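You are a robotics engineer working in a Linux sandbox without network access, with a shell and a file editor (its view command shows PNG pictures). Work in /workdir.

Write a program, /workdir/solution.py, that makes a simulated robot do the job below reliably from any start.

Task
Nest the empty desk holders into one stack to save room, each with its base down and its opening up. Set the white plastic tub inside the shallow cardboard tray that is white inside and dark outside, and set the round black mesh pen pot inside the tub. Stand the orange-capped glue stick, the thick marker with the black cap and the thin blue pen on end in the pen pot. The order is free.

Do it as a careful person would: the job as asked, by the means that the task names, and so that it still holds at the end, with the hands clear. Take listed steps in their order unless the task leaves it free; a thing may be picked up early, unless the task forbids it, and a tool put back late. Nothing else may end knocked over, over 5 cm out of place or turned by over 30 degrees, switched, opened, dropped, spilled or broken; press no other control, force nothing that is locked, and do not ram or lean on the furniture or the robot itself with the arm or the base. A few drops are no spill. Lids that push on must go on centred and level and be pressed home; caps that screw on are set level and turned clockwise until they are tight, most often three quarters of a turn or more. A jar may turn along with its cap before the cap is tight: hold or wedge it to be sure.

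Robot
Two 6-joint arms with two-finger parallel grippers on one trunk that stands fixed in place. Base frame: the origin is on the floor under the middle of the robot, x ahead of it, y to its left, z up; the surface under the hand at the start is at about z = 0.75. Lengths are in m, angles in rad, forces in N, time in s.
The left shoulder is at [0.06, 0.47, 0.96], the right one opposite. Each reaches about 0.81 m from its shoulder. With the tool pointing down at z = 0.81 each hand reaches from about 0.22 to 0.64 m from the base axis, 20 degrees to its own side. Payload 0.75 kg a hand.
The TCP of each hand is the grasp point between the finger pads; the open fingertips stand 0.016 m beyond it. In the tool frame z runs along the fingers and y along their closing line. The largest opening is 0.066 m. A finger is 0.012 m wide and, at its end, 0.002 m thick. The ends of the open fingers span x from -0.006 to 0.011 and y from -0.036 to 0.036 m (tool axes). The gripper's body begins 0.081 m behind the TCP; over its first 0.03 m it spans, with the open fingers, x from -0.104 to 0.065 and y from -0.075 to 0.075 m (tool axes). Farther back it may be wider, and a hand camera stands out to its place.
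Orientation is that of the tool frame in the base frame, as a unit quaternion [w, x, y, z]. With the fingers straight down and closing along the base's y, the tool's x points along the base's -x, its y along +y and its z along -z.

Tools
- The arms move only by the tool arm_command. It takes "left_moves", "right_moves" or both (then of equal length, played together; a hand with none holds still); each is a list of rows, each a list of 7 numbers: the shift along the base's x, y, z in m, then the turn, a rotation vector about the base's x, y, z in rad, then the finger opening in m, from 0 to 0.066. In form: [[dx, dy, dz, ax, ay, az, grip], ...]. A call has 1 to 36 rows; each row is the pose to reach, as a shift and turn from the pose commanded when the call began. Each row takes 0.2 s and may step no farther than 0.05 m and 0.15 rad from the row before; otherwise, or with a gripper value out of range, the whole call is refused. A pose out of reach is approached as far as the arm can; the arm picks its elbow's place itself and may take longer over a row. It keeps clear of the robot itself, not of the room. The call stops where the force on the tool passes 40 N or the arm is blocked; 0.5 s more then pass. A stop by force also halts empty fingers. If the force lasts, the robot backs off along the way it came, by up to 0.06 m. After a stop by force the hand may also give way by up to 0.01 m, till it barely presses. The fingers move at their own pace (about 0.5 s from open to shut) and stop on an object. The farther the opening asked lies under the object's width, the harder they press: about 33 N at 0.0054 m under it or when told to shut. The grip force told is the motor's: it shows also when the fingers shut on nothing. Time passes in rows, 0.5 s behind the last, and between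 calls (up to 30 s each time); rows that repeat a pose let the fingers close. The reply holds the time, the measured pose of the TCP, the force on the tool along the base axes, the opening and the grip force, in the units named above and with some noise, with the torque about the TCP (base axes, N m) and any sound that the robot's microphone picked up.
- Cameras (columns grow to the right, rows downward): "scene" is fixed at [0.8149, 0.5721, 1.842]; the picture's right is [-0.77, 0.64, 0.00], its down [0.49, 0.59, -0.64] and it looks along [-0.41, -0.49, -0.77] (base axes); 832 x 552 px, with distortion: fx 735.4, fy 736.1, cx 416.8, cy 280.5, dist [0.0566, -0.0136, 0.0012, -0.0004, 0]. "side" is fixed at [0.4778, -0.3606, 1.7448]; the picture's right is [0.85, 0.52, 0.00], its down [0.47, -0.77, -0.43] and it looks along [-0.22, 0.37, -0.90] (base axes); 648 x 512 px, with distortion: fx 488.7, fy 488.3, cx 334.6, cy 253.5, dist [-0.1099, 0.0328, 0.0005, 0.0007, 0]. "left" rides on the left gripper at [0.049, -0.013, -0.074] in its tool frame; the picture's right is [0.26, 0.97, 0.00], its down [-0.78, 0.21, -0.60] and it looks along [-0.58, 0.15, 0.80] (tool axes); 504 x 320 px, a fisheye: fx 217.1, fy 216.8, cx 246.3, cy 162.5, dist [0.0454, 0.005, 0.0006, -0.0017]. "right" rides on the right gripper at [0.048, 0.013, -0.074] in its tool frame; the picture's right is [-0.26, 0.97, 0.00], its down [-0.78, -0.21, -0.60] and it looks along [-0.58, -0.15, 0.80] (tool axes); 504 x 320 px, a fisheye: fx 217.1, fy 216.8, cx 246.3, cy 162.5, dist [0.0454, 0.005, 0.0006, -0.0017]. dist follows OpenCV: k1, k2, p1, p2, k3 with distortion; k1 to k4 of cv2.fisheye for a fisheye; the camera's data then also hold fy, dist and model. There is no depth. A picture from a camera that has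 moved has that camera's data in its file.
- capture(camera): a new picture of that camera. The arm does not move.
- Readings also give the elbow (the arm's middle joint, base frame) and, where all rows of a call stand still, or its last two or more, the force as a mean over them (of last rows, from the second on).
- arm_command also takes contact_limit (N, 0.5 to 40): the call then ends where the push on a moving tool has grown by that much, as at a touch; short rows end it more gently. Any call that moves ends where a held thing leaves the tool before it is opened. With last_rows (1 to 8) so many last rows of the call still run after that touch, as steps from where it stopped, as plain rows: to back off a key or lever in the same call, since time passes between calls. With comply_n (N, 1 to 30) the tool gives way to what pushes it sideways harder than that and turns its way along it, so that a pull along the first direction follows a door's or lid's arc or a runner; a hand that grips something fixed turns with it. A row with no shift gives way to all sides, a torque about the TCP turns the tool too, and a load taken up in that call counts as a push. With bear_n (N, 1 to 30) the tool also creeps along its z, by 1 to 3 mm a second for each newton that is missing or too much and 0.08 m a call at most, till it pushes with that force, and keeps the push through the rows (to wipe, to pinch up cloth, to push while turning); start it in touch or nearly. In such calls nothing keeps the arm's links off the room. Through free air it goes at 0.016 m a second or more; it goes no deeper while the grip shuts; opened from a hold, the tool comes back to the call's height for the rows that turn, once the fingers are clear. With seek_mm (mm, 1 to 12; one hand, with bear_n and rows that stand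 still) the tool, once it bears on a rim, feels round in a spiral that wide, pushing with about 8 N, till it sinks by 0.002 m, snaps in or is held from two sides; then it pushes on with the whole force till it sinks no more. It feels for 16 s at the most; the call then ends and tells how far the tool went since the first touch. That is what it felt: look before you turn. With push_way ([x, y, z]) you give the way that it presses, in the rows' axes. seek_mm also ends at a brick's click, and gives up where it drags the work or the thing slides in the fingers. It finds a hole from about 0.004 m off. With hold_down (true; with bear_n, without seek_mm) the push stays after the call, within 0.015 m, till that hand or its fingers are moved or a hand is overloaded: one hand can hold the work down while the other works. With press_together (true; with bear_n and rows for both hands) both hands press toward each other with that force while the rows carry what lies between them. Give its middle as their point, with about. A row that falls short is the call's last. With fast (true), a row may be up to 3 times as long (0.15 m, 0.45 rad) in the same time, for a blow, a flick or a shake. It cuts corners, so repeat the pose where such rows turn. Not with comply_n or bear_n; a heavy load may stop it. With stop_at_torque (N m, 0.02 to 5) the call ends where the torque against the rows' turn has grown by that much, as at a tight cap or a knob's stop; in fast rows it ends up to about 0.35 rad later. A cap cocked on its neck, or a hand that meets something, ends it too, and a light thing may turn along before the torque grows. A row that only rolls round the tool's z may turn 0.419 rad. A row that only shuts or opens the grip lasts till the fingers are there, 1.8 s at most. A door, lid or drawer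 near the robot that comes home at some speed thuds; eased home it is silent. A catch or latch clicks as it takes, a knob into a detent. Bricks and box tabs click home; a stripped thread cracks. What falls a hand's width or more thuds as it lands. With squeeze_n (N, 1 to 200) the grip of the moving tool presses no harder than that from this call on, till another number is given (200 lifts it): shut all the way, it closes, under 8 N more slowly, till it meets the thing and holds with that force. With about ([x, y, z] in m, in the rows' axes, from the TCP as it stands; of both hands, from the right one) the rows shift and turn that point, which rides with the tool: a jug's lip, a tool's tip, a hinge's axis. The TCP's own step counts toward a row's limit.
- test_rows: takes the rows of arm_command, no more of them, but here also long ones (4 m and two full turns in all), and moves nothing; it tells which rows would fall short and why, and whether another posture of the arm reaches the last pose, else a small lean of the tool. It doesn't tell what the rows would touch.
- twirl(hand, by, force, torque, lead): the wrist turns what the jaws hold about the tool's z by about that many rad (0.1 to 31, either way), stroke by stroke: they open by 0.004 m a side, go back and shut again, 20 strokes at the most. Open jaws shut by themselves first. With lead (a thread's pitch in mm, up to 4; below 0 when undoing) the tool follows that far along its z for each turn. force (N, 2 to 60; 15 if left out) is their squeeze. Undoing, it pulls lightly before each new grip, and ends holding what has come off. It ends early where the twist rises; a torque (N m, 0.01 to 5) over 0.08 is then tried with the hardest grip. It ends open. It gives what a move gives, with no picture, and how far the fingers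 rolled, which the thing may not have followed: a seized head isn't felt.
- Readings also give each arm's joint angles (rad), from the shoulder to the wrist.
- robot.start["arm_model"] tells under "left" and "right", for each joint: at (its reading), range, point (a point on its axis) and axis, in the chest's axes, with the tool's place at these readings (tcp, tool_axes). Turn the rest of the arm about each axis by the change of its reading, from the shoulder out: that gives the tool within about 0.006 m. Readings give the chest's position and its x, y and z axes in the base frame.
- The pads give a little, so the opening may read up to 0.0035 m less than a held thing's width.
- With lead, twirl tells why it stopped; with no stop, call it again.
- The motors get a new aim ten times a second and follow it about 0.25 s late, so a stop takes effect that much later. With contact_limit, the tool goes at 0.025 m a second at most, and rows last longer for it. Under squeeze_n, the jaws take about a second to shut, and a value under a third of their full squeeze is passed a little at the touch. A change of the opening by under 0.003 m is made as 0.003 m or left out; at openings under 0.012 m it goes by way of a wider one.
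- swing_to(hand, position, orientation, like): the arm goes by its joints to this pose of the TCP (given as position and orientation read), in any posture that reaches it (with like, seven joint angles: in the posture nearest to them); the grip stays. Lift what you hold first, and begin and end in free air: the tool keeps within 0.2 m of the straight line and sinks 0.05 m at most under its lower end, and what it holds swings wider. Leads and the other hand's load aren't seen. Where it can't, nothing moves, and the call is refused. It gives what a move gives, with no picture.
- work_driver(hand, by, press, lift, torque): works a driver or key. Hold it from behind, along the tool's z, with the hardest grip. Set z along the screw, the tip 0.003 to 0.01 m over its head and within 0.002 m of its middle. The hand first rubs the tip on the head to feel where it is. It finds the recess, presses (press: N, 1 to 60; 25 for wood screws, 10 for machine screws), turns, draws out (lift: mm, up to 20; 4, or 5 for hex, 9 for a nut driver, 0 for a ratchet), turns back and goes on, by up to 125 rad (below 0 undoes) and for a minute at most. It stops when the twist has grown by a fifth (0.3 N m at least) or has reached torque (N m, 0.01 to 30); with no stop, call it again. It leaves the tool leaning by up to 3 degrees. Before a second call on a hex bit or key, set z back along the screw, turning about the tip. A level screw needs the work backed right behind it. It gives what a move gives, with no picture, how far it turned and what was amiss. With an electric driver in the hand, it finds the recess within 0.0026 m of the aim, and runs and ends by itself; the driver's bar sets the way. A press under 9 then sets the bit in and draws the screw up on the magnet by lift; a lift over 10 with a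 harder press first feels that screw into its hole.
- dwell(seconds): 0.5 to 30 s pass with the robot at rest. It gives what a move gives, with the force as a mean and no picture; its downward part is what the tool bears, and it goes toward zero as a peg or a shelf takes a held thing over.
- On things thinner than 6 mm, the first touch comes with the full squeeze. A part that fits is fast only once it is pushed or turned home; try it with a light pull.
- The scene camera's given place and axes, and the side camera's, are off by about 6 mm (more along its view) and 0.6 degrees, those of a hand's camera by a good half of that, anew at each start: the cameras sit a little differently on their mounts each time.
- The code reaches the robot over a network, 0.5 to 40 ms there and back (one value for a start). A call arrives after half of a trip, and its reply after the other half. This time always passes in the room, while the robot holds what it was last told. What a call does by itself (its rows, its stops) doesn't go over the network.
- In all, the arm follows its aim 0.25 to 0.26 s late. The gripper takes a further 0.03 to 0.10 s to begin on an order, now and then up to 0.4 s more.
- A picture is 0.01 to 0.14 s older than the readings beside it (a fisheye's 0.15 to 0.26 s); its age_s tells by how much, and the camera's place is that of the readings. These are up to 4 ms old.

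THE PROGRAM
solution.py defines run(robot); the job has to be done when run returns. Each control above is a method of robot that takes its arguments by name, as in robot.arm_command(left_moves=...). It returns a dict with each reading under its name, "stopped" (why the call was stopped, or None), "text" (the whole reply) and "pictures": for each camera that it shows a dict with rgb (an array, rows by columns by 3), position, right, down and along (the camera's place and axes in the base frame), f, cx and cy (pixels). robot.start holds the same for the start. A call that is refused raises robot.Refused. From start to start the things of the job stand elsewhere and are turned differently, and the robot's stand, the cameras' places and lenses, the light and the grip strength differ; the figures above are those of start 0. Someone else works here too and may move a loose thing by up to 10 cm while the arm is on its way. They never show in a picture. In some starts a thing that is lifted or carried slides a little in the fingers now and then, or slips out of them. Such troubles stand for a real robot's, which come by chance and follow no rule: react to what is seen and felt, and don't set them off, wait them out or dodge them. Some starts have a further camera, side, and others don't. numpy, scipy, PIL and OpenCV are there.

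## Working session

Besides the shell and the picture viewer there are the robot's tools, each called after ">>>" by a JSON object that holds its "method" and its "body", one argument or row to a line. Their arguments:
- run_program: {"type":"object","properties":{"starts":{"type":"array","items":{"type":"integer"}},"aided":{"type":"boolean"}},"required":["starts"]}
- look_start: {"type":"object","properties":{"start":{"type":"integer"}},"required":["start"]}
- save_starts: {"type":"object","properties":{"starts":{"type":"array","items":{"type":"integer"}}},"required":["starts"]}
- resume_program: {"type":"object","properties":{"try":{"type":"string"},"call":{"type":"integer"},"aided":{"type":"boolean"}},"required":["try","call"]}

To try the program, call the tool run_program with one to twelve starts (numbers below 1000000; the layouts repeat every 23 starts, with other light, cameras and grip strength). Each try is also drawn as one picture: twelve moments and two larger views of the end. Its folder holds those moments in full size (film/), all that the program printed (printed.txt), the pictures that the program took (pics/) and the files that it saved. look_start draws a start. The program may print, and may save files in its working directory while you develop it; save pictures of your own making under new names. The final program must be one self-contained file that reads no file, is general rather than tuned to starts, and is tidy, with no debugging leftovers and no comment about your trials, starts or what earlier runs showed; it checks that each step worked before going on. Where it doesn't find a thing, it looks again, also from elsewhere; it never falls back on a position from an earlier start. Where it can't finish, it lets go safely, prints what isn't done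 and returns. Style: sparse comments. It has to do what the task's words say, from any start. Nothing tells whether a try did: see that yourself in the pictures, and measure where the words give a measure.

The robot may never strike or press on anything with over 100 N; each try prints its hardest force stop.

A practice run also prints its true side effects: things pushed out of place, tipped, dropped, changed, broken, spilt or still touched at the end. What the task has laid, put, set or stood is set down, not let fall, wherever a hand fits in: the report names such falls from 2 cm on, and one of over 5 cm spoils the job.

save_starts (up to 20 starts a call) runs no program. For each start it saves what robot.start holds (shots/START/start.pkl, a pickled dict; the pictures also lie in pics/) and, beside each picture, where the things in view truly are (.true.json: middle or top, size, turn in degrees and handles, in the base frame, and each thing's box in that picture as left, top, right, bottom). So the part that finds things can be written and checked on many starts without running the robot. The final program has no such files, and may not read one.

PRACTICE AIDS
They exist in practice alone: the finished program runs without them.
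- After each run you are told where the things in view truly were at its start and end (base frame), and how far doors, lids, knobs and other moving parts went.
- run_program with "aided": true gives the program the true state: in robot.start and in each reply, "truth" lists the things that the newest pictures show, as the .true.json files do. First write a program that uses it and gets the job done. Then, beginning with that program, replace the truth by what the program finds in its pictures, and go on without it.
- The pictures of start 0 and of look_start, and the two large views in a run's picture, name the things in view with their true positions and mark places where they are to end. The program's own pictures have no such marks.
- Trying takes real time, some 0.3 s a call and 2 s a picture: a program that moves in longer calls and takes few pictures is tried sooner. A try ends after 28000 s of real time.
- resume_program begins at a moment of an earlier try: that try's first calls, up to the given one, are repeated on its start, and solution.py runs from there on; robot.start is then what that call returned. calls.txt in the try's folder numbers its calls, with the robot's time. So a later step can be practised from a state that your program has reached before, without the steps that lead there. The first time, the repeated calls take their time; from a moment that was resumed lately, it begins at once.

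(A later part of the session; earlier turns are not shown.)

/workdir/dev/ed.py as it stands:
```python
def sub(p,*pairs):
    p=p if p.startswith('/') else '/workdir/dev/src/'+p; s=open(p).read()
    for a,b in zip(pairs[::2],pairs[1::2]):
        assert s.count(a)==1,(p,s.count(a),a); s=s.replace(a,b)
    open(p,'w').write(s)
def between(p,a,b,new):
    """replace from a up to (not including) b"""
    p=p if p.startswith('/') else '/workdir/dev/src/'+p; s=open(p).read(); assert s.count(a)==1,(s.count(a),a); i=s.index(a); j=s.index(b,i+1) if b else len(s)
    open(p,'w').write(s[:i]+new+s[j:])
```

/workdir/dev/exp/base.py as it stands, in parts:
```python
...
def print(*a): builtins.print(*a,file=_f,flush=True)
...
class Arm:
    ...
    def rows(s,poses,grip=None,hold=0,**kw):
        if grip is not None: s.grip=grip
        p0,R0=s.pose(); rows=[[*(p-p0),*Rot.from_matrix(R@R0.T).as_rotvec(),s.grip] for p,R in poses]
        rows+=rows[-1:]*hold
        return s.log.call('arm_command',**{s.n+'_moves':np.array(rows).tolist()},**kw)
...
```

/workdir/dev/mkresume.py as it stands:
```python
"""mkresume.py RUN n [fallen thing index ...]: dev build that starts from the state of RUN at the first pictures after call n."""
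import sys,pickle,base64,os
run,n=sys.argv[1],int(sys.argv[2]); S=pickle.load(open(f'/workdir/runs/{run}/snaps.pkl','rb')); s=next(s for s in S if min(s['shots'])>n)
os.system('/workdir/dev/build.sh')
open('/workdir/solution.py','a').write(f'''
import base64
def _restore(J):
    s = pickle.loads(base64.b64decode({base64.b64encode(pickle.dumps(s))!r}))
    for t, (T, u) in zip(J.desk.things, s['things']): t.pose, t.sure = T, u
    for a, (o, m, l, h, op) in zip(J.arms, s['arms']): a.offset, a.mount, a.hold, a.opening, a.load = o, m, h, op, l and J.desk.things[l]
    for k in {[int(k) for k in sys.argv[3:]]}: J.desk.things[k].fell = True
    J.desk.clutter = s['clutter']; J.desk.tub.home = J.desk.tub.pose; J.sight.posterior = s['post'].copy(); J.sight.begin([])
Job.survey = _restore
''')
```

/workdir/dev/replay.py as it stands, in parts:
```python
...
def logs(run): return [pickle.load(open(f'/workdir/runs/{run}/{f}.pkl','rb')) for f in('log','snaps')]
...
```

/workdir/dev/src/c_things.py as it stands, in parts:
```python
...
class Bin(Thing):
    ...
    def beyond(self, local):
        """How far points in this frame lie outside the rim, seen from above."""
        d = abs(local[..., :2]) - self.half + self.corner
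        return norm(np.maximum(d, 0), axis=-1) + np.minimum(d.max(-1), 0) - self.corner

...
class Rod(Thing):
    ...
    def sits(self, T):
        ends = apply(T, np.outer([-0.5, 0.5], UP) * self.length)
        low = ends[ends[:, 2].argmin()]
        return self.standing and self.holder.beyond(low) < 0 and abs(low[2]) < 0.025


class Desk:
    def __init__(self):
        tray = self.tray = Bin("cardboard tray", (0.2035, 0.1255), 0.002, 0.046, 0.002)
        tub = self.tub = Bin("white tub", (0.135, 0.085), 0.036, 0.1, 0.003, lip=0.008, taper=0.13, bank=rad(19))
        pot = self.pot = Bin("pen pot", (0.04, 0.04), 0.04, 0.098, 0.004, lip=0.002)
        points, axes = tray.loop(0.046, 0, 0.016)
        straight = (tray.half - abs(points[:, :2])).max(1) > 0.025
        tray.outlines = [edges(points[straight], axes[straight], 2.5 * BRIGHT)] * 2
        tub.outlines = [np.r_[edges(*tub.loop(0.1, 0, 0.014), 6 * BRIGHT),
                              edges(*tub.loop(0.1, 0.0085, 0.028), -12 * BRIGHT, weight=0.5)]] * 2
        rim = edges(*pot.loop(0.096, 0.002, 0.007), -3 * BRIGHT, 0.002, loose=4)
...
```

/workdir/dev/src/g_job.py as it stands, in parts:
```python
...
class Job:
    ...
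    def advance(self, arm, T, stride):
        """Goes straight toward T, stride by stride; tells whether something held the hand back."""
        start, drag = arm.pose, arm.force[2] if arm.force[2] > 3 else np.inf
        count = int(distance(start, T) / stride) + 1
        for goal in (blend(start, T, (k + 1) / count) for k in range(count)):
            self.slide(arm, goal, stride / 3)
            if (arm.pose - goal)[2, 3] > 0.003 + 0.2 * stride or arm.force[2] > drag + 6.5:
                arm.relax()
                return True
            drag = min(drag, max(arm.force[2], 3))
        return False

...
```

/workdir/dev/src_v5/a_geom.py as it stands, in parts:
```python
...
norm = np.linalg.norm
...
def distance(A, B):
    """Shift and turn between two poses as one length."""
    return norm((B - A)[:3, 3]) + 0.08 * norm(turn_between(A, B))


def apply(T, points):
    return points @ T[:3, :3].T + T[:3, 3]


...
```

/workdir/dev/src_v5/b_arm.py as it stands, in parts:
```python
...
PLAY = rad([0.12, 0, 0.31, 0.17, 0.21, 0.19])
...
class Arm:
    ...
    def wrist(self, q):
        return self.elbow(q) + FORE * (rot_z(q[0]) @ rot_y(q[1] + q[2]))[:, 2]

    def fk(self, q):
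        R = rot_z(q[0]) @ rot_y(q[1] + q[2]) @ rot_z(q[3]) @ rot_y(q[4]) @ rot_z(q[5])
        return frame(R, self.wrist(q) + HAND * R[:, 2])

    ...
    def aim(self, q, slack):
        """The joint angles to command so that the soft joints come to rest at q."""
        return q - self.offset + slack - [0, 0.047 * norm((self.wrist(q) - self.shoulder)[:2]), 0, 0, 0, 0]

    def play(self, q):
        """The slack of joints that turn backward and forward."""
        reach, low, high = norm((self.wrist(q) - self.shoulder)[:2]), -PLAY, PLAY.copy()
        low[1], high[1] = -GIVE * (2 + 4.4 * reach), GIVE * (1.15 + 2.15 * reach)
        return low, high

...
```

```bash
cd /workdir/dev; awk '$1>=272 && $1<=284' ../runs/020_start121/dbg.txt | tail -n 9| cut -c1-150; cat > /tmp/a9.py <<'E'
import sys; sys.path.insert(0,'/workdir/dev')
from replay import *
L,S=logs('020_start121')
for k in (249,250,251,252,253,261,262,270,271,279,280,281):
    n,kw,r=L[k]; rows=np.array(kw['left_moves'])
    print(k,len(rows),'pos',(np.array(r['left_position'])*1e3).round(1),'F',r['left_ft_force'],'q',r['left_joint angles'],'dz',(rows[:,2]*1e3).round(1))
print(L[253][2]['text'][:700])
E
python3 /tmp/a9.py
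```

```text
273    best_grasp 2.4 [343 382 773] h13 t30 camlow 
274    slide l [343 375 810] h13 t30 camlow e[1 1 0] 0.4d w32.0 
275    track True blue pen @[392 381 755] lean 90 sup 0.75/1.00 err [0 4 0] tilt 0 
275    best_grasp 2.3 [344 382 773] h13 t30 camlow 
276    slide l [343 377 802] h13 t30 camlow e[ 0  0 -1] 0.4d w32.0 
278    advance l [344 381 781] h13 t30 camlow e[-1  0 -1] 0.4d w32.0 lag[-2, -1] 
281    advance l [344 386 753] h13 t30 camlow e[-1 -4 19] 0.8d w30.9 TOUCH lag[0, 5] 
283    slide l [342 381 812] h12 t30 camlow e[-1  1  0] 0.4d w8.2 
284    go r [ 285   -1 1011] h11 t45 camlow e[-2 -3 -1] 0.4d w66.0 
249 6 pos [341.6 376.8 799.9] F [0.3, 0.1, 4.5] q [0.553, 0.136, 0.0, 2.597, -1.494, 0.351, 1.831] dz [-1.9 -3.2 -4.5 -5.8 -7.1 -7.1]
250 7 pos [342.2 378.6 788.9] F [0.2, -2.0, 5.3] q [0.545, 0.183, 0.0, 2.602, -1.656, 0.351, 1.993] dz [ -2.3  -4.   -5.8  -7.5  -9.3 -11.1 -11.1]
251 7 pos [341.7 379.9 778.8] F [1.1, -1.0, 5.9] q [0.545, 0.23, 0.0, 2.606, -1.787, 0.36, 2.135] dz [-1.3 -2.9 -4.6 -6.3 -8.  -9.7 -9.7]
252 9 pos [341.6 381.9 771.8] F [-1.9, -1.1, 8.6] q [0.536, 0.26, 0.0, 2.608, -1.881, 0.365, 2.225] dz [-1.2 -2.  -2.9 -3.7 -4.6 -5.4 -6.3 -7.2 -7.2]
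253 11 pos [342.8 381.1 771.5] F [-5.8, 1.1, 7.8] q [0.536, 0.265, 0.0, 2.608, -1.909, 0.368, 2.255] dz [ 0.8  1.5  1.8  0.9  0.  -0.9 -1.7 -2.6 -3.5 -4.4 -4.4]
261 10 pos [341.4 382.1 771.8] F [1.2, -1.3, 6.2] q [0.538, 0.26, 0.0, 2.606, -1.859, 0.365, 2.204] dz [-1.1 -1.9 -2.6 -3.4 -4.2 -4.9 -5.7 -6.5 -7.2 -7.2]
262 11 pos [342.4 381.8 771.6] F [-5.8, 2.1, 5.9] q [0.534, 0.264, 0.0, 2.609, -1.908, 0.368, 2.251] dz [ 0.5  1.1  0.5 -0.3 -1.1 -1.9 -2.8 -3.6 -4.4 -5.2 -5.2]
270 12 pos [341.6 381.8 772.1] F [-0.2, 0.3, 8.2] q [0.538, 0.26, 0.0, 2.602, -1.845, 0.363, 2.185] dz [-0.8 -1.7 -2.5 -3.2 -4.  -4.8 -5.5 -6.3 -7.1 -7.8 -8.6 -8.6]
271 11 pos [341.9 381.7 771.6] F [-5.9, 0.6, 8.2] q [0.532, 0.262, 0.0, 2.609, -1.909, 0.365, 2.241] dz [-0.3 -0.9 -1.6 -2.3 -3.  -3.7 -4.4 -5.1 -5.8 -6.5 -6.5]
279 10 pos [341.8 381.2 771.9] F [2.5, -1.1, 8.1] q [0.539, 0.262, 0.0, 2.602, -1.857, 0.367, 2.215] dz [-1.2 -2.  -2.8 -3.5 -4.3 -5.1 -5.9 -6.7 -7.5 -7.5]
280 8 pos [342.2 380.7 771.2] F [-18.6, 4.9, 34.5] q [0.541, 0.267, 0.0, 2.611, -1.922, 0.374, 2.281] dz [-0.4 -1.3 -2.2 -3.1 -4.1 -5.  -5.9 -5.9]
281 2 pos [341.9 380.7 771.5] F [-2.0, 1.7, 9.6] q [0.541, 0.265, 0.0, 2.613, -1.925, 0.377, 2.285] dz [8.7 8.7]
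t: 546.3
left_position: [0.3428, 0.3811, 0.7715]
left_orientation: [0.247, 0.069, 0.964, 0.073]
left_ft_force: [-5.8, 1.1, 7.8]
left_wrist_torque: [-0.1, 0.09, -0.17]
left_grip_width: 0.0313
left_gripper_force: 0.1
left_joint angles: [0.536, 0.265, 0.0, 2.608, -1.909, 0.368, 2.255]
left_elbow: [0.177, 0.4, 1.234]
right_position: [0.2932, -0.5158, 1.0771]
right_orientation: [-0.006, -0.015, 1.0, 0.022]
right_ft_force: [-0.7, -0.6, -1.2]
right_wrist_torque: [0.0, -0.25, 0.01]
right_grip_width: 0.066
right_gripper_force: 0.2
right_joint angles: [-0.227, -0.384, 0.0, 1.901, 0.038, 1.649, -0.255]
right_elbow: [0.004, -0.457, 1.26]
left joints allow a turn about the tool's z of: [5.236, -0.698]
ch
```

```bash
cd /workdir; grep -B14 -A16 "pen slipped" runs/020_start122/dbg.txt | grep -v "tray\|white tub" | cut -c1-160; echo; grep -B8 -A90 "glue stick slipped" runs/020_start119/dbg.txt | grep -v "tray\|white tub\| go .*w6[56]" | cut -c1-160
```

```text
209    best_grasp 5.3 [503 168 771] h75 t21 camlow 
209    best_grasp None 
211    go l [497 168 831] h75 t21 camlow e[ 0 -3  2] 0.2d w31.6 
212    track True blue pen @[505 217 754] lean 90 sup 0.88/1.00 err [ 1 -2 -1] tilt 179 
212    best_grasp 5.8 [503 169 771] h75 t21 camlow 
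213    slide l [499 169 809] h75 t21 camlow e[1 0 1] 0.4d w31.6 
214    track True blue pen @[506 218 754] lean 90 sup 0.82/1.00 err [ 2 -1 -1] tilt 179 
214    best_grasp 6.1 [503 170 771] h74 t21 camlow 
215    slide l [500 170 801] h74 t21 camlow e[ 0  1 -1] 0.2d w31.6 
217    advance l [502 170 779] h74 t21 camlow e[1 1 0] 0.3d w31.6 lag[5, 0] 
221    advance l [505 170 751] h74 t21 camlow e[ 0 -1 19] 0.1d w31.6 TOUCH lag[-2, 2, 8] 
223    slide l [506 168 811] h74 t21 camlow e[-1  0 -1] 0.2d w8.1 
224    go r [ 244  -16 1011] h-4 t45 camlow e[1 0 1] 0.4d w66.1 
225     STOP stopped in row 5 (left hand): the held thing left the tool; the commanded pose is now the measured one
226     TROUBLE go the blue pen slipped out of the fingers
226   find blue pen
227    go r [ 300 -520 1080] h0 t0 camlow e[-1  1 -2] 0.1d w66.1 
228    go l [ 420  169 1030] h27 t15 camlow e[2 2 1] 0.7d w65.8 
230    go l [ 489  264 1030] h-78 t15 camlow e[-3 -1 -5] 0.4d w65.8 
232    go l [378 335 962] h-48 t45 camlow e[1 0 2] 0.5d w65.8 
234    go l [309 213 962] h-3 t45 camlow e[-1  2 -5] 0.5d w65.8 
235     track True pen pot @[355 -23 804] lean 0 sup 0.98/1.08 err [-1  1  0] tilt 0 
235    seek True blue pen @[513 190 755] lean 90 sup 3.74/4.00 err [ 1 -5  0] tilt 179 
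235   find blue pen @[513 190 755] lean 90 sup 3.74/4.00 err [ 1 -5  0] tilt 179 
235   fetch === blue pen
235    best_grasp 3.0 [514 238 772] h-111 t23 camlow 
236    go l [524 239 831] h-111 t23 camlow e[ 2 -2  5] 0.5d w31.6 
237    track True blue pen @[514 190 754] lean 90 sup 0.97/1.00 err [ 2 -5 -1] tilt 179 
237    best_grasp 2.7 [515 238 772] h-113 t23 camlow 

122    slide l [390 233 883] h-68 t24 camlow e[0 0 2] 0.2d w56.0 
123    track True glue stick @[390 233 799] lean 0 sup 0.69/1.00 err [-2  0  1] tilt 0 
123    best_grasp 4.3 [390 233 845] h-68 t24 camlow 
124    slide l [390 233 875] h-68 t24 camlow e[-1 -1  0] 0.3d w56.0 
126    advance l [390 233 845] h-68 t24 camlow e[-1  1  1] 0.2d w56.0 lag[0, 1] 
128    slide l [389 234 885] h-67 t24 camlow e[-2  2 -3] 0.5d w23.2 
130     STOP stopped in row 23 (left hand): the held thing left the tool; the commanded pose is now the measured one
131     TROUBLE go the glue stick slipped out of the fingers
131   find glue stick
140     track True pen pot @[386   4 804] lean 1 sup 3.15/3.73 err [-4 -1  0] tilt 0 
140    seek True glue stick @[382   9 812] lean 24 sup 1.55/2.11 err [-5 -1  4] tilt 23 
140   find glue stick @[382   9 812] lean 24 sup 1.55/2.11 err [-5 -1  4] tilt 23 
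140   fetch === glue stick
140    best_grasp 7.5 [372  25 855] h-83 t28 camhi 
140    best_grasp 7.3 [372  25 855] h-3 t29 camlow 
141    go l [355  41 910] h-83 t28 camhi e[ 0 -1  3] 0.8d w56.0 
142    track True glue stick @[383   9 812] lean 24 sup 0.27/0.44 err [-4 -1  4] tilt 23 
142    best_grasp 8.5 [373  25 855] h-83 t28 camhi 
143    slide l [362  35 890] h-83 t28 camhi e[-1  2 -2] 0.5d w56.0 
144    track True glue stick @[383   9 812] lean 25 sup 0.30/0.45 err [-4 -1  4] tilt 23 
144    best_grasp 8.2 [372  25 855] h-82 t29 camhi 
145    slide l [364  34 882] h-82 t29 camhi e[ 0 -1  2] 0.5d w56.0 
147    advance l [372  25 855] h-82 t29 camhi e[ 0 -1  2] 0.4d w56.0 lag[3, 2] 
150    TROUBLE fetch the fingers missed the glue stick
150   find glue stick
158     track True pen pot @[422   1 804] lean 1 sup 3.00/3.57 err [-4  1  0] tilt 0 
158    seek True glue stick @[411 -22 808] lean 0 sup 2.06/2.47 err [-5 -1  1] tilt 0 
158   find glue stick @[411 -22 808] lean 0 sup 2.06/2.47 err [-5 -1  1] tilt 0 
158   fetch === glue stick
158    best_grasp 4.2 [411 -22 854] h-23 t24 camlow 
158    best_grasp 3.5 [411 -22 854] h-46 t24 camlow 
159    go r [411 -21 914] h-23 t24 camlow e[ 3 -1  2] 0.2d w55.7 
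160    track True glue stick @[410 -20 808] lean 0 sup 0.75/0.99 err [-6  1  1] tilt 0 
160    best_grasp 4.4 [410 -20 854] h-23 t24 camlow 
161    slide r [411 -19 892] h-23 t24 camlow e[-1 -1  0] 0.3d w55.7 
162    track True glue stick @[410 -19 808] lean 0 sup 0.72/0.94 err [-6  2  1] tilt 0 
162    best_grasp 4.4 [410 -19 854] h-23 t24 camlow 
163    slide r [410 -19 884] h-23 t24 camlow e[0 0 2] 0.2d w55.7 
166    advance r [410 -19 854] h-23 t24 camlow e[-1 -1 -1] 0.3d w55.7 lag[2, -1, -1] 
168    slide r [415 -13 895] h-23 t24 camlow e[ 0 -1 -2] 0.5d w26.6 
170    go r [428   6 981] h37 t24 camlow e[ 0  2 -6] 0.3d w26.4 
174     track False pen pot @[422   1 804] lean 1 sup 0.38/2.32 err [  -2  -31 -121] tilt 0 
174    inspect True glue stick @[429   9 928] lean 1 sup 1.23/2.08 err [-5 -1  0] tilt 0 hold [19  2 44] [-0.39, -0.01, -0.92] 
174    TROUBLE deliver the pen pot isn't where it was
174  put_back ===
181   advance r [ 430 -226  826] h4 t23 camlow e[ 3  2 25] 1.2d w26.4 TOUCH lag[0, 0, -2, 0, 7] 
183   find pen pot
184    go r [ 300 -520 1080] h0 t0 camlow e[2 1 3] 0.6d w33.4 
192    seek True pen pot @[ 435 -198  799] lean 0 sup 0.96/1.72 err [-6  0  0] tilt 0 
192   find pen pot @[ 435 -198  799] lean 0 sup 0.96/1.72 err [-6  0  0] tilt 0 
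192   find glue stick
201     track True pen pot @[ 435 -198  799] lean 0 sup 2.82/4.00 err [-6  0  0] tilt 0 
201    seek True glue stick @[ 436 -223  804] lean 7 sup 1.14/1.83 err [-2 -1  2] tilt 0 
201   find glue stick @[ 436 -223  804] lean 7 sup 1.14/1.83 err [-2 -1  2] tilt 0 
201   fetch === pen pot
201    best_grasp 0.9 [ 421 -161  840] h23 t12 camlow 
202    go r [ 421 -161  900] h23 t12 camlow e[2 1 0] 0.3d w46.1 
203    track True pen pot @[ 434 -197  799] lean 0 sup 0.62/0.88 err [-7  1  0] tilt 0 
203    best_grasp 1.0 [ 420 -161  841] h23 t12 camlow 
204    slide r [ 420 -161  879] h23 t12 camlow e[ 1 -1  3] 0.2d w46.1 
205    track True pen pot @[ 434 -197  799] lean 0 sup 0.51/0.81 err [-7  1  0] tilt 0 
205    best_grasp 0.9 [ 419 -160  841] h22 t12 camlow 
206    slide r [ 419 -160  871] h22 t12 camlow e[2 0 3] 0.7d w46.1 
209    advance r [ 419 -160  841] h22 t12 camlow e[0 0 3] 0.2d w46.1 lag[-1, 2, 3] 
211    slide r [ 420 -170  883] h22 t12 camlow e[-1  0 -1] 0.6d w3.5 
212     STOP stopped in row 2 (right hand): the held thing left the tool; the commanded pose is now the measured one
213     TROUBLE go the pen pot slipped out of the fingers
213   find pen pot
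```

```bash
cd /workdir; awk '$1>=238 && $1<=290' runs/020_start122/dbg.txt | grep -v "tray\|white tub\| go .*w6[56]\|^      " | cut -c1-170 | head -42; echo; awk '$1>=213 && $1<=290' runs/020_start119/dbg.txt | grep "===\|seek\|TROUBLE\|inspect\|glue" | grep -v "^      "| cut -c1-170
```

```text
238    slide l [522 239 810] h-113 t23 camlow e[1 0 2] 0.5d w31.6 
239    track True blue pen @[514 190 754] lean 90 sup 0.94/1.00 err [ 2 -5 -1] tilt 179 
239    best_grasp 2.6 [515 238 772] h-112 t23 camlow 
240    slide l [520 238 802] h-112 t23 camlow e[ 0 -1  1] 0.3d w31.6 
242    advance l [516 238 780] h-112 t23 camlow e[0 0 1] 0.4d w31.6 lag[2, 1] 
246    advance l [511 238 753] h-112 t23 camlow e[ 5 -1 18] 0.7d w31.6 TOUCH lag[2, 4, 6] 
248    slide l [517 237 813] h-111 t23 camlow e[-1  1 -1] 0.1d w8.7 
251    go l [ 374    9 1047] h-104 t69 camhi e[ 2 -1 -1] 0.7d w8.7 
255     track True pen pot @[354 -26 804] lean 0 sup 1.49/1.71 err [-2 -2  0] tilt 0 
255    inspect True blue pen @[ 370  -10 1000] lean 1 sup 1.41/1.45 err [ 0 -4  2] tilt 90 hold [-35   0  34] [-0.93, 0.0, 0.36] 
256    slide l [ 374    7 1029] h-104 t69 camhi e[0 1 1] 0.1d w8.7 
260     track True pen pot @[354 -27 804] lean 0 sup 1.51/1.71 err [-2 -3  0] tilt 0 
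260    inspect True blue pen @[369 -11 984] lean 0 sup 1.43/1.50 err [ 1 -4  3] tilt 90 hold [-36   0  35] [-0.93, 0.01, 0.36] 
261    slide l [ 374    7 1028] h-104 t69 camhi e[ 0  0 -1] 0.2d w8.7 
269    advance l [374   7 884] h-104 t69 camhi e[-2 -1  1] 0.2d w8.7 lag[1, 2, -1, -1, 0, 1, 0, 1] 
272    advance l [374   7 852] h-104 t69 camhi e[ 1 -2 26] 0.7d w8.7 TOUCH lag[1, 5] 
274    review ===
275     go l [ 300  520 1080] h0 t0 camlow e[ 1 -2  4] 0.4d w18.8 
283     track True pen pot @[355 -27 803] lean 1 sup 2.54/3.67 err [-1 -3 -1] tilt 0 
283     track True glue stick @[358 -37 812] lean 1 sup 1.97/2.69 err [-1 -2  5] tilt 0 
283     track True marker @[342 -12 829] lean 3 sup 1.47/3.09 err [ 0 -2  3] tilt 91 
283     track True blue pen @[350 -22 821] lean 35 sup 1.08/2.20 err [ 2 -2  3] tilt 118 
283   fetch === blue pen
283    best_grasp None 
283    best_grasp None 
283    TROUBLE fetch the blue pen is out of reach
283   fetch === blue pen
283    best_grasp None 
283    best_grasp None 
283    TROUBLE fetch the blue pen is out of reach
283   fetch === blue pen
283    best_grasp None 
283    best_grasp None 
283    TROUBLE fetch the blue pen is out of reach
283   fetch === blue pen
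283    best_grasp None 
283    best_grasp None 
283    TROUBLE fetch the blue pen is out of reach
283   fetch === blue pen
283    best_grasp None 
283    best_grasp None 
283    TROUBLE fetch the blue pen is out of reach

213     TROUBLE go the pen pot slipped out of the fingers
222    seek True pen pot @[ 436 -189  799] lean 0 sup 3.09/4.00 err [-6 -1  0] tilt 0 
222   fetch === pen pot
236    inspect True pen pot @[404 -11 930] lean 3 sup 0.66/1.14 err [-4 -1  0] tilt 0 hold [ 10 -37  43] [-0.19, -0.04, -0.98] 
239    inspect True pen pot @[403  -7 920] lean 1 sup 0.77/1.15 err [-4  1  1] tilt 3 hold [  9 -37  41] [-0.18, -0.05, -0.98] 
249    inspect True pen pot @[402  -9 806] lean 2 sup 0.76/1.12 err [-4  0  0] tilt 3 hold [ 10 -37  43] [-0.21, -0.04, -0.98] 
251    review ===
260   fetch === glue stick
262    track False glue stick @[ 440 -209  804] lean 7 sup 0.00/1.00 err [  13 -192   -3] tilt 0 
263    TROUBLE fetch the glue stick isn't where it was
263   find glue stick
271    seek True glue stick @[425 -17 808] lean 0 sup 0.96/1.03 err [-2  0  1] tilt 0 
271   find glue stick @[425 -17 808] lean 0 sup 0.96/1.03 err [-2  0  1] tilt 0 
271   fetch === marker
289    inspect True marker @[393  -6 957] lean 2 sup 1.07/1.55 err [-3 -1 -2] tilt 88 hold [-33   1  41] [0.88, -0.01, -0.47] 
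```

```bash
cd /workdir/dev; python3 - <<'E'
from ed import *
between('c_things.py','        ends = apply(T, np.outer','\n\nclass Desk','''        foot = apply(T, self.skin)[:, 2].min()
        return self.standing and self.holder.beyond(T[:3, 3]) < 0 and abs(foot) < 0.025
''')
sub('b_arm.py','''    def fk(self, q):
''','''    def reach(self, q):
        return norm((self.wrist(q) - self.shoulder)[:2])

    def fk(self, q):
''','0.047 * norm((self.wrist(q) - self.shoulder)[:2]), 0','0.047 * self.reach(q), 0','reach, low, high = norm((self.wrist(q) - self.shoulder)[:2]), -PLAY','reach, low, high = self.reach(q), -PLAY')
sub('g_job.py','''        count = int(distance(start, T) / stride) + 1
''','''        stride *= np.clip((arm.reach(arm.q) / 0.3) ** 2, 0.35, 1)  # a folded arm is stiffer
        count = int(distance(start, T) / stride) + 1
''')
E
python3 mkresume.py 020_start119 131
```

```text
1596 ../solution.py
```

>>> {"method": "resume_program", "body": {
  "try": "020_start119",
  "call": 131,
  "aided": true
}}

```text
start 119: the program ran to its end; ended at 779 s after 214 calls; force stops 0; side effects: none; picture: runs/021_start119/film.png
truly, at the start (base frame, m): white tub middle [0.501, -0.282, 0.8], turned -176.0 degrees; cardboard tray top [0.439, -0.007, 0.751], turned -93.0 degrees; pen pot middle [0.251, 0.3, 0.799], turned -60.0 degrees; white tub top [0.501, -0.282, 0.753], turned -176.0 degrees; glue stick middle [0.392, 0.233, 0.798], turned -90.0 degrees; pen pot top [0.251, 0.3, 0.754], turned -60.0 degrees; marker pen middle [0.586, 0.169, 0.759], turned 163.0 degrees; pen middle [0.422, 0.359, 0.755], turned 78.0 degrees; cardboard tray middle [0.431, -0.003, 0.773], turned -93.0 degrees; rubber stamp middle [0.496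, 0.391, 0.789], turned -103.0 degrees; loose job slip middle [0.315, 0.455, 0.751], its own corners [[0.283, 0.511, 0.75], [0.273, 0.406, 0.75], [0.347, 0.4, 0.75], [0.356, 0.504, 0.75]], 100% lying open; slip pad middle [0.611, 0.284, 0.754], turned -88.0 degrees; ink pad middle [0.472, 0.501, 0.757], turned -91.0 degrees; loose order slip middle [0.623, 0.423, 0.75], its own corners [[0.588, 0.477, 0.75], [0.584, 0.372, 0.75], [0.658, 0.369, 0.75], [0.662, 0.474, 0.75]], 100% lying open; ink pad lid middle [0.547, 0.5, 0.755], turned to 178.0 degrees (shut 0.0, open 178.0)
truly, at the end (base frame, m): white tub middle [0.43, 0.0, 0.802], turned 177.0 degrees; cardboard tray top [0.439, -0.007, 0.751], turned -93.0 degrees; pen pot middle [0.39, 0.005, 0.804], turned -12.0 degrees; white tub top [0.43, 0.0, 0.754], turned 177.0 degrees; glue stick middle [0.39, 0.011, 0.808], turned 3.0 degrees; pen pot top [0.39, 0.005, 0.759], turned -12.0 degrees; marker pen middle [0.377, -0.017, 0.826], turned -28.0 degrees; pen middle [0.365, -0.008, 0.829], turned -105.0 degrees; paper scrap middle [0.373, -0.491, 0.752], turned 157.0 degrees; loose job slip middle [0.315, 0.455, 0.751], its own corners [[0.283, 0.511, 0.75], [0.273, 0.406, 0.75], [0.347, 0.4, 0.75], [0.356, 0.504, 0.75]], 100% lying open; paper scrap middle [0.391, -0.507, 0.751], turned -133.0 degrees; paper scrap middle [0.397, -0.485, 0.753], turned -174.0 degrees; paper scrap middle [0.396, -0.446, 0.752], turned 176.0 degrees; ink pad middle [0.472, 0.501, 0.757], turned -91.0 degrees; rubber stamp middle [0.496, 0.391, 0.789], turned -103.0 degrees; stapler arm middle [0.554, -0.593, 0.79], turned to -0.0 degrees (shut 0.0, open 5.0)
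truly, parts that move: ink pad lid turns from 0 (shut) to 178 (open) degrees: 178 at the start, 178 to 178 on the way, 178 at the end; stapler arm turns from 0 (shut) to 5 (open) degrees: -0 at the start, -0 to -0 on the way, -0 at the end; staple magazine slides from 0 (shut) to 60 (open) mm: 0 at the start, 0 to 0 on the way, 0 at the end; punch lever turns from 0 (shut) to 17 (open) degrees: -0 at the start, -0 to -0 on the way, -0 at the end; staple carrier turns from 0 (shut) to 10 (open) degrees: -0 at the start, -0 to -0 on the way, -0 at the end; punch pins slides from 0 (shut) to 9 (open) mm: -0 at the start, -0 to -0 on the way, -0 at the end
Setback: the marker slipped out of the fingers.
Setback: the blue pen slipped out of the fingers.
```

```bash
cd /workdir; cat dev/build.sh; wc -l dev/src/*.py; grep -n "fell" dev/src/*.py dev/mkresume.py
```

```text
#!/bin/bash
# build.sh [final]
cd /workdir/dev
if [ "$1" = final ]; then cat src/*.py > ../solution.py; else cat src/*.py exp/dbg_tail.py > ../solution.py; fi
python3 -m py_compile ../solution.py && wc -l ../solution.py
   97 dev/src/a_geom.py
  180 dev/src/b_arm.py
  199 dev/src/c_things.py
  257 dev/src/d_plan.py
  150 dev/src/e_view.py
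  283 dev/src/f_sight.py
  350 dev/src/g_job.py
 1516 total
dev/src/b_arm.py:174:        """Takes back the push of a move that fell short."""
dev/src/c_things.py:23:    sure = fell = False
dev/src/c_things.py:37:        return bool(known and not self.fell and self.sits(inv(self.holder.pose) @ self.pose))
dev/src/g_job.py:34:                lost.pose, lost.sure, lost.fell = self.desk.settled(lost, lost.pose), False, True
dev/src/g_job.py:221:        arm.load, arm.hold, thing.fell = thing, thing.centred(inv(arm.pose) @ thing.pose), False
dev/mkresume.py:11:    for k in {[int(k) for k in sys.argv[3:]]}: J.desk.things[k].fell = True
```

```bash
cd /workdir; cat dev/src/g_job.py
```

```text
WHOLE_DESK = ((0.18, -0.6), (0.74, 0.6))
LEFT_HALF = ((0.18, -0.1), (0.74, 0.58))
RIGHT_HALF = ((0.18, -0.6), (0.72, 0.05))
# x and y of the spot looked at, heading, slant, distance, spin
SURVEY = {
    "right": [(0.32, -0.25, 0, 0, 0.42, 0), (0.52, -0.22, 0, 22, 0.44, 0), (0.42, -0.28, 0, 5, 0.42, 80),
              (0.43, -0.05, 80, 25, 0.44, 0), (0.45, -0.15, 40, 30, 0.42, -80)],
    "left": [(0.25, 0.24, 0, 0, 0.38, 0), (0.4, 0.26, 0, 10, 0.4, 0), (0.54, 0.24, 0, 25, 0.38, 0),
             (0.44, 0.36, 0, 8, 0.36, 80), (0.42, 0.14, -40, 15, 0.36, -50), (0.42, -0.08, -80, 35, 0.46, 0),
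             (0.52, 0.14, -30, 30, 0.38, 150), (0.45, 0.36, 90, 25, 0.34, 0), (0.3, 0.24, 180, 22, 0.32, 180)]}
ATTEMPTS = 6


def around(T, reach):
    return T[:2, 3] - reach, T[:2, 3] + reach


class Job:
    def __init__(self, robot):
        self.robot, self.desk = robot, Desk()
        self.arms = left, right = Arm(robot, "left"), Arm(robot, "right")
        left.other, right.other = right, left
        self.planner, self.sight = Planner(self.desk, self.arms), Sight(self.desk, self.arms)

    def drive(self, arm, path, step):
        if path is None:
            raise Trouble(f"no free way for the {arm.name} arm")
        stopped = arm.follow(path, step)
        for hand in self.arms:
            if hand.load and (hand.width < hand.load.thinnest or hand is arm and "left the tool" in str(stopped)):
                lost, hand.load = hand.load, None
                lost.pose, lost.sure, lost.fell = self.desk.settled(lost, lost.pose), False, True
                self.withdraw(hand)
                raise Trouble(f"the {lost.name} slipped out of the fingers")
        if stopped:
            raise Trouble(f"the {arm.name} arm was stopped")

    def go(self, arm, T):
        self.drive(arm, self.planner.route(arm, T), 0.02 if arm.load else 0.028)

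    def slide(self, arm, T, step=0.012):
        self.drive(arm, arm.line(arm.pose, T), step)

    def advance(self, arm, T, stride):
        """Goes straight toward T, stride by stride; tells whether something held the hand back."""
        start, drag = arm.pose, arm.force[2] if arm.force[2] > 3 else np.inf
        stride *= np.clip((arm.reach(arm.q) / 0.3) ** 2, 0.35, 1)  # a folded arm is stiffer
        count = int(distance(start, T) / stride) + 1
        for goal in (blend(start, T, (k + 1) / count) for k in range(count)):
            self.slide(arm, goal, stride / 3)
            if (arm.pose - goal)[2, 3] > 0.003 + 0.2 * stride or arm.force[2] > drag + 6.5:
                arm.relax()
                return True
            drag = min(drag, max(arm.force[2], 3))
        return False

    def withdraw(self, arm, way_out=UP):
        T = arm.pose
        ways = (arm.line(T, backed(T, length, way)) for length in (0.07, 0.05, 0.03) for way in (way_out, -T[:3, 2]))
        self.drive(arm, next(filter(None, ways), None), 0.012)

    def park(self, arm):
        T = frame(tool(0), (0.3, 0.52 * arm.side, 1.08))
        if distance(arm.pose, T) > 0.03:
            self.go(arm, T)

    def picture(self, arm):
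        return View(self.robot.capture(camera=arm.name)["pictures"][arm.name], arm)

    def scan(self, spin=0):
        """Pictures the whole desk from both hands."""
        views = []
        self.park(self.arms[0])
        for arm in self.arms[::-1]:
            arm.opening = OPEN
            for x, y, heading, slant, away, turn in SURVEY[arm.name]:
                T = arm.eye_on(np.array([x, y, TABLE]), rad(heading), rad(slant), away, rad(turn + spin))
                if arm.ik(T) is not None:
                    self.go(arm, T)
                    views.append(self.picture(arm))
            self.park(arm)
        self.sight.begin(views)

    def look_round(self, point):
        """Pictures a place from several sides with a free hand."""
        spot, views = np.array([*point[:2], TABLE + 0.04]), []
        arm = min(self.arms, key=lambda hand: (bool(hand.load), norm(spot - hand.shoulder)))
        if not arm.other.load:
            self.park(arm.other)
        arm.opening = OPEN

        def dislike(way):
            nearness = [max(1 - norm(way - unit(spot - view.pose[:3, 3])) / 0.6, 0) for view in views]
            return 6 * sum(nearness) - 3 * way[2] ** 2 + self.sight.random.random()

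        for _ in range(4):
            T = self.planner.vantage(arm, spot, 0.33, dislike, [arm.other.q])
            if T is not None:
                self.go(arm, T)
            views.append(self.picture(arm))
        self.sight.begin(views)

    def survey(self):
        desk = self.desk
        for spin, right, left in ((0, RIGHT_HALF, LEFT_HALF), (-25, RIGHT_HALF, LEFT_HALF), (20, WHOLE_DESK, WHOLE_DESK)):
            self.scan(spin)
            self.sight.anchor({desk.tray: ((0.25, -0.4), (0.7, 0.4)), desk.tub: right})
            for thing in (*desk.rods, desk.pot):
                self.sight.confirm(thing, self.sight.resting(thing, left, [thing in desk.rods[1:]]))
            if min(self.sight.evidence(desk.tray), self.sight.evidence(desk.tub)) > 0:
                desk.tray.sure, desk.tub.sure, desk.tub.home = True, True, desk.tub.pose
                return self.sight.clutter(LEFT_HALF)
            self.sight = Sight(desk, self.arms)
        raise Trouble("the tray and the tub weren't found")

    def adopt(self, thing, options, **caution):
        """Moves a thing, with what it holds, to the option that the pictures bear out, if there is one."""
        old, inside = thing.pose, self.desk.contents(thing)
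        if self.sight.confirm(thing, options, **caution) and inside and norm((thing.pose - old)[:2, 3]) > 0.012:
            for content in inside:
                content.pose = shifted(content.pose, (thing.pose - old)[:3, 3] * (1, 1, 0))
        if not thing.sure and thing.potted:
            thing.sure = self.sight.glimpse(thing)
        return thing.sure

    def track(self, thing):
        """Tells whether the newest pictures show the thing near where it was."""
        if thing.potted:
            return self.adopt(thing, self.sight.leaning(thing))
        if self.desk.propped(thing) or thing is self.desk.pot and not thing.standing:
            return self.adopt(thing, [(thing.pose, spread(thing.pose, (2, 2, 2), (4, 4, 2)))])
        options = self.sight.resting(thing, around(thing.pose, 0.12), [not thing.standing], thing.pose)
        return self.adopt(thing, options, handicap=0.05)

    def seek(self, thing, area):
        """Tells whether the newest pictures show the thing in an area, in any posture."""
        desk, sight = self.desk, self.sight
        for other in desk.bins():
            if other is not thing and sight.support(other)[1] > 0.6 and not any(arm.load is other for arm in self.arms):
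                self.track(other)
        options = sight.resting(thing, area, [False] * (thing not in desk.rods[1:]) + [True] * thing.round)
        options += [(T, spread(T, (5, 5, 5), (8, 8, 8))) for T, _ in options[:1]]
        if thing is not desk.tray and thing.pose is not None:
            options += sight.toppled(thing, around(thing.pose, 0.18))
        if isinstance(thing, Rod) and desk.pot.pose is not None:
            options += sight.leaning(thing)
        if thing is desk.pot:
            options = [(sight.righted(thing, T), doubt) for T, doubt in options]
        return self.adopt(thing, options, margin=0.2)

    def find(self, thing):
        if thing.pose is not None:
            self.look_round(thing.pose[:3, 3])
            if self.seek(thing, around(thing.pose, 0.2)):
                return
        if not any(arm.load for arm in self.arms) and not thing.potted:
            self.scan(self.sight.random.uniform(-30, 30))
            if self.seek(thing, WHOLE_DESK):
                return
        raise Trouble(f"the {thing.name} wasn't found")

    def review(self, latest):
        """Looks at the stack from several sides and follows up every thing in it."""
        self.look_round((latest.holder if isinstance(latest, Rod) else latest).pose[:3, 3])
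        for thing in self.desk.things:
            if thing is self.desk.tray or thing.placed:
                self.track(thing)

    def choose_grasp(self, thing):
        """The arm, TCP pose and opening; the farther arm helps out where the nearer one has no good grasp."""
        near, options = self.planner.nearest_arm(thing.pose[:3, 3]), []
        for arm in (near, near.other):
            grasp = None if options and options[0][0] < 4 else self.planner.best_grasp(arm, thing)
            if grasp:
                options.append((grasp[0] + (arm is not near), arm, *grasp[2:]))
        if not options:
            raise Trouble(f"the {thing.name} is out of reach")
        return min(options, key=lambda option: option[0])[1:]

    def approach(self, thing):
        """Brings an open hand just above the thing, looking twice on the way; gives the arm and its grasp."""
        for _ in range(4):
            arm, T, arm.opening = self.choose_grasp(thing)
            if ball_gap(arm.other.balls(arm.other.q), arm.balls(arm.ik(backed(T, 0.06, thing.way_out)))) < 0.08:
                self.park(arm.other)
            for height, move in ((0.06, self.go), (0.038, self.slide)):
                move(arm, backed(T, height, thing.way_out))
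                self.sight.begin([self.picture(arm)])
                before = thing.pose[:3, 3]
                if not self.track(thing) or norm(thing.pose[:3, 3] - before) > 0.025:
                    thing.sure = False
                    self.withdraw(arm)
                    raise Trouble(f"the {thing.name} isn't where it was")
                grasp = self.planner.best_grasp(arm, thing, T)
                if not grasp or distance(T, grasp[2]) > 0.02:
                    self.withdraw(arm)
                    break
                T = grasp[2]
            else:
                return arm, T
        raise Trouble(f"the {thing.name} wasn't seen steadily")

    def fetch(self, thing):
        arm, T = self.approach(thing)
        opening, way = arm.opening, thing.way_out
        low = isinstance(thing, Rod) and T[2, 3] < TABLE + 0.036 and not self.desk.propped(thing)
        self.slide(arm, backed(T, 0.03, way), 0.006)
        blocked = self.advance(arm, backed(T, 0.008 * low, way), 0.016)
        if low and not blocked:
            self.advance(arm, backed(T, -0.02, way), 0.007)
        if not blocked:
            arm.grip(0)
        if blocked or not thing.thinnest < arm.width < thing.thinnest + 0.012:
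            thing.sure = False
            self.planner.misses.append(T)
            arm.grip(opening)
            self.withdraw(arm, way)
            raise Trouble(f"the fingers missed the {thing.name}")
        arm.load, arm.hold, thing.fell = thing, thing.centred(inv(arm.pose) @ thing.pose), False
        self.slide(arm, self.planner.lift(arm))
        return arm

    def watch(self, arm, seat, across):
        """Brings the other hand's camera to where it sees the load above its holder, square to a direction."""
        thing = arm.load
        busy = [arm.q, arm.ik(seat), arm.ik(shifted(seat, self.planner.rise(thing) * UP))]
        target = (seat @ arm.hold)[:3, 3] * (1, 1, 0) + (0.88 if isinstance(thing, Rod) else 0.86) * UP

        def dislike(way):
            return 6 * abs(unit(way[:2]) @ unit(across[:2])) ** 2 + 4 * abs(way[2] + 0.65) + self.sight.random.random() / 2

        T = self.planner.vantage(arm.other, target, 0.36 if thing is self.desk.tub else 0.26, dislike, busy)
        arm.other.opening = OPEN
        if T is not None and distance(T, arm.other.pose) > 0.03:
            self.go(arm.other, T)

    def inspect(self, arm, seat=None):
        """Measures where the holder is and how the load sits in the fingers; with a seat, from one more side."""
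        thing, views = arm.load, [self.picture(hand) for hand in (arm, arm.other)]
        if seat is not None:
            self.watch(arm, seat, thing.holder.pose[:3, 3] - views[1].pose[:3, 3])
            views.append(self.picture(arm.other))
        self.sight.begin(views)
        self.track(thing.holder)
        if self.sight.confirm(thing, self.sight.gripped(arm), handicap=0.08):
            arm.hold = inv(arm.pose) @ thing.pose

    def seat(self, arm, former=None):
        best = self.planner.best_seat(arm, arm.load, arm.hold, former)
        if not best:
            raise Trouble(f"no way to set the {arm.load.name} into the {arm.load.holder.name}")
        return best[1]

    def line_up(self, arm):
        """Brings the load just above its holder, looking twice on the way; gives the TCP pose at its seat."""
        thing, T, seen = arm.load, self.seat(arm), False
        for _ in range(3):
            self.watch(arm, T, np.cross(T[:3, 1], UP))
            for drop, move in ((0, self.go), (0.016, self.slide)):
                move(arm, shifted(T, (self.planner.rise(thing) - drop) * UP))
                self.inspect(arm, T if isinstance(thing, Rod) else None)
                if not thing.holder.sure:
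                    raise Trouble(f"the {thing.holder.name} isn't where it was")
                aimed, T, seen = T, self.seat(arm, T), seen or thing.sure
                if distance(aimed, T) > 0.02:
                    break
                if drop and seen:
                    return T
        raise Trouble(f"the {thing.name} wasn't lined up")

    def deliver(self, arm):
        thing, T = arm.load, self.line_up(arm)
        above = shifted(T, (self.planner.rise(thing) - 0.018) * UP)
        self.slide(arm, above, 0.006)
        touched = self.advance(arm, shifted(T, 0.008 * UP), 0.02) or self.advance(arm, shifted(T, -0.024 * UP), 0.007)
        if isinstance(thing, Bin):
            self.inspect(arm)
        if not (touched and thing.placed):
            self.slide(arm, above)
            raise Trouble(f"the {thing.name} didn't come to rest in the {thing.holder.name}")
        self.let_go(arm)
        self.review(thing)

    def let_go(self, arm):
        thing, arm.load = arm.load, None
        thing.sure = False
        arm.grip(self.planner.release(thing))
        self.withdraw(arm)

    def put_back(self, arm):
        """Sets the load down where it is easy to take again or, with no way there, right under the hand."""
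        rest = self.planner.best_seat(arm, arm.load, arm.hold, aside=True)
        path = rest and self.planner.route(arm, shifted(rest[1], 0.04 * UP))
        if path:
            self.drive(arm, path, 0.02)
        self.advance(arm, shifted(arm.pose, (TABLE - 0.02 - arm.load.foot) * UP), 0.01)
        arm.load.returns += 1
        self.let_go(arm)

    def attempt(self, action, *arguments):
        try:
            action(*arguments)
        except Exception as trouble:  # whatever it is, the hands still have to let go safely
            print(f"Setback: {trouble}.")

    def empty_hands(self):
        for arm in self.arms * 3:
            if arm.load:
                self.attempt(self.put_back, arm)

    def proceed(self, thing):
        """Takes a thing from wherever it is now into its holder."""
        arm = next((arm for arm in self.arms if arm.load is thing), None)
        for each in [thing.holder] + [thing] * (not arm):
            if not each.sure:
                self.find(each)
        if arm or not thing.placed:
            arm = arm or self.fetch(thing)
            (self.deliver if self.planner.best_seat(arm, thing, arm.hold) else self.put_back)(arm)

    def place(self, thing):
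        for count in range(1, ATTEMPTS + 1):
            self.attempt(self.proceed, thing)
            if thing.sure and thing.placed and not any(arm.load for arm in self.arms):
                return
            if count % 3 == 0:
                self.empty_hands()

    def unfinished(self):
        return [thing for thing in self.desk.things[1:] if not (thing.sure and thing.placed)]

    def work(self):
        self.survey()
        for thing in self.desk.things[1:] * 2:
            if thing in self.unfinished() and (thing.holder is self.desk.tray or thing.holder.placed):
                self.place(thing)

    def run(self):
        self.attempt(self.work)
        self.empty_hands()
        for arm in self.arms:
            self.attempt(self.park, arm)
        for thing in self.unfinished():
            print(f"Not done: the {thing.name} isn't seen in the {thing.holder.name}.")


def run(robot):
    Job(robot).run()
```

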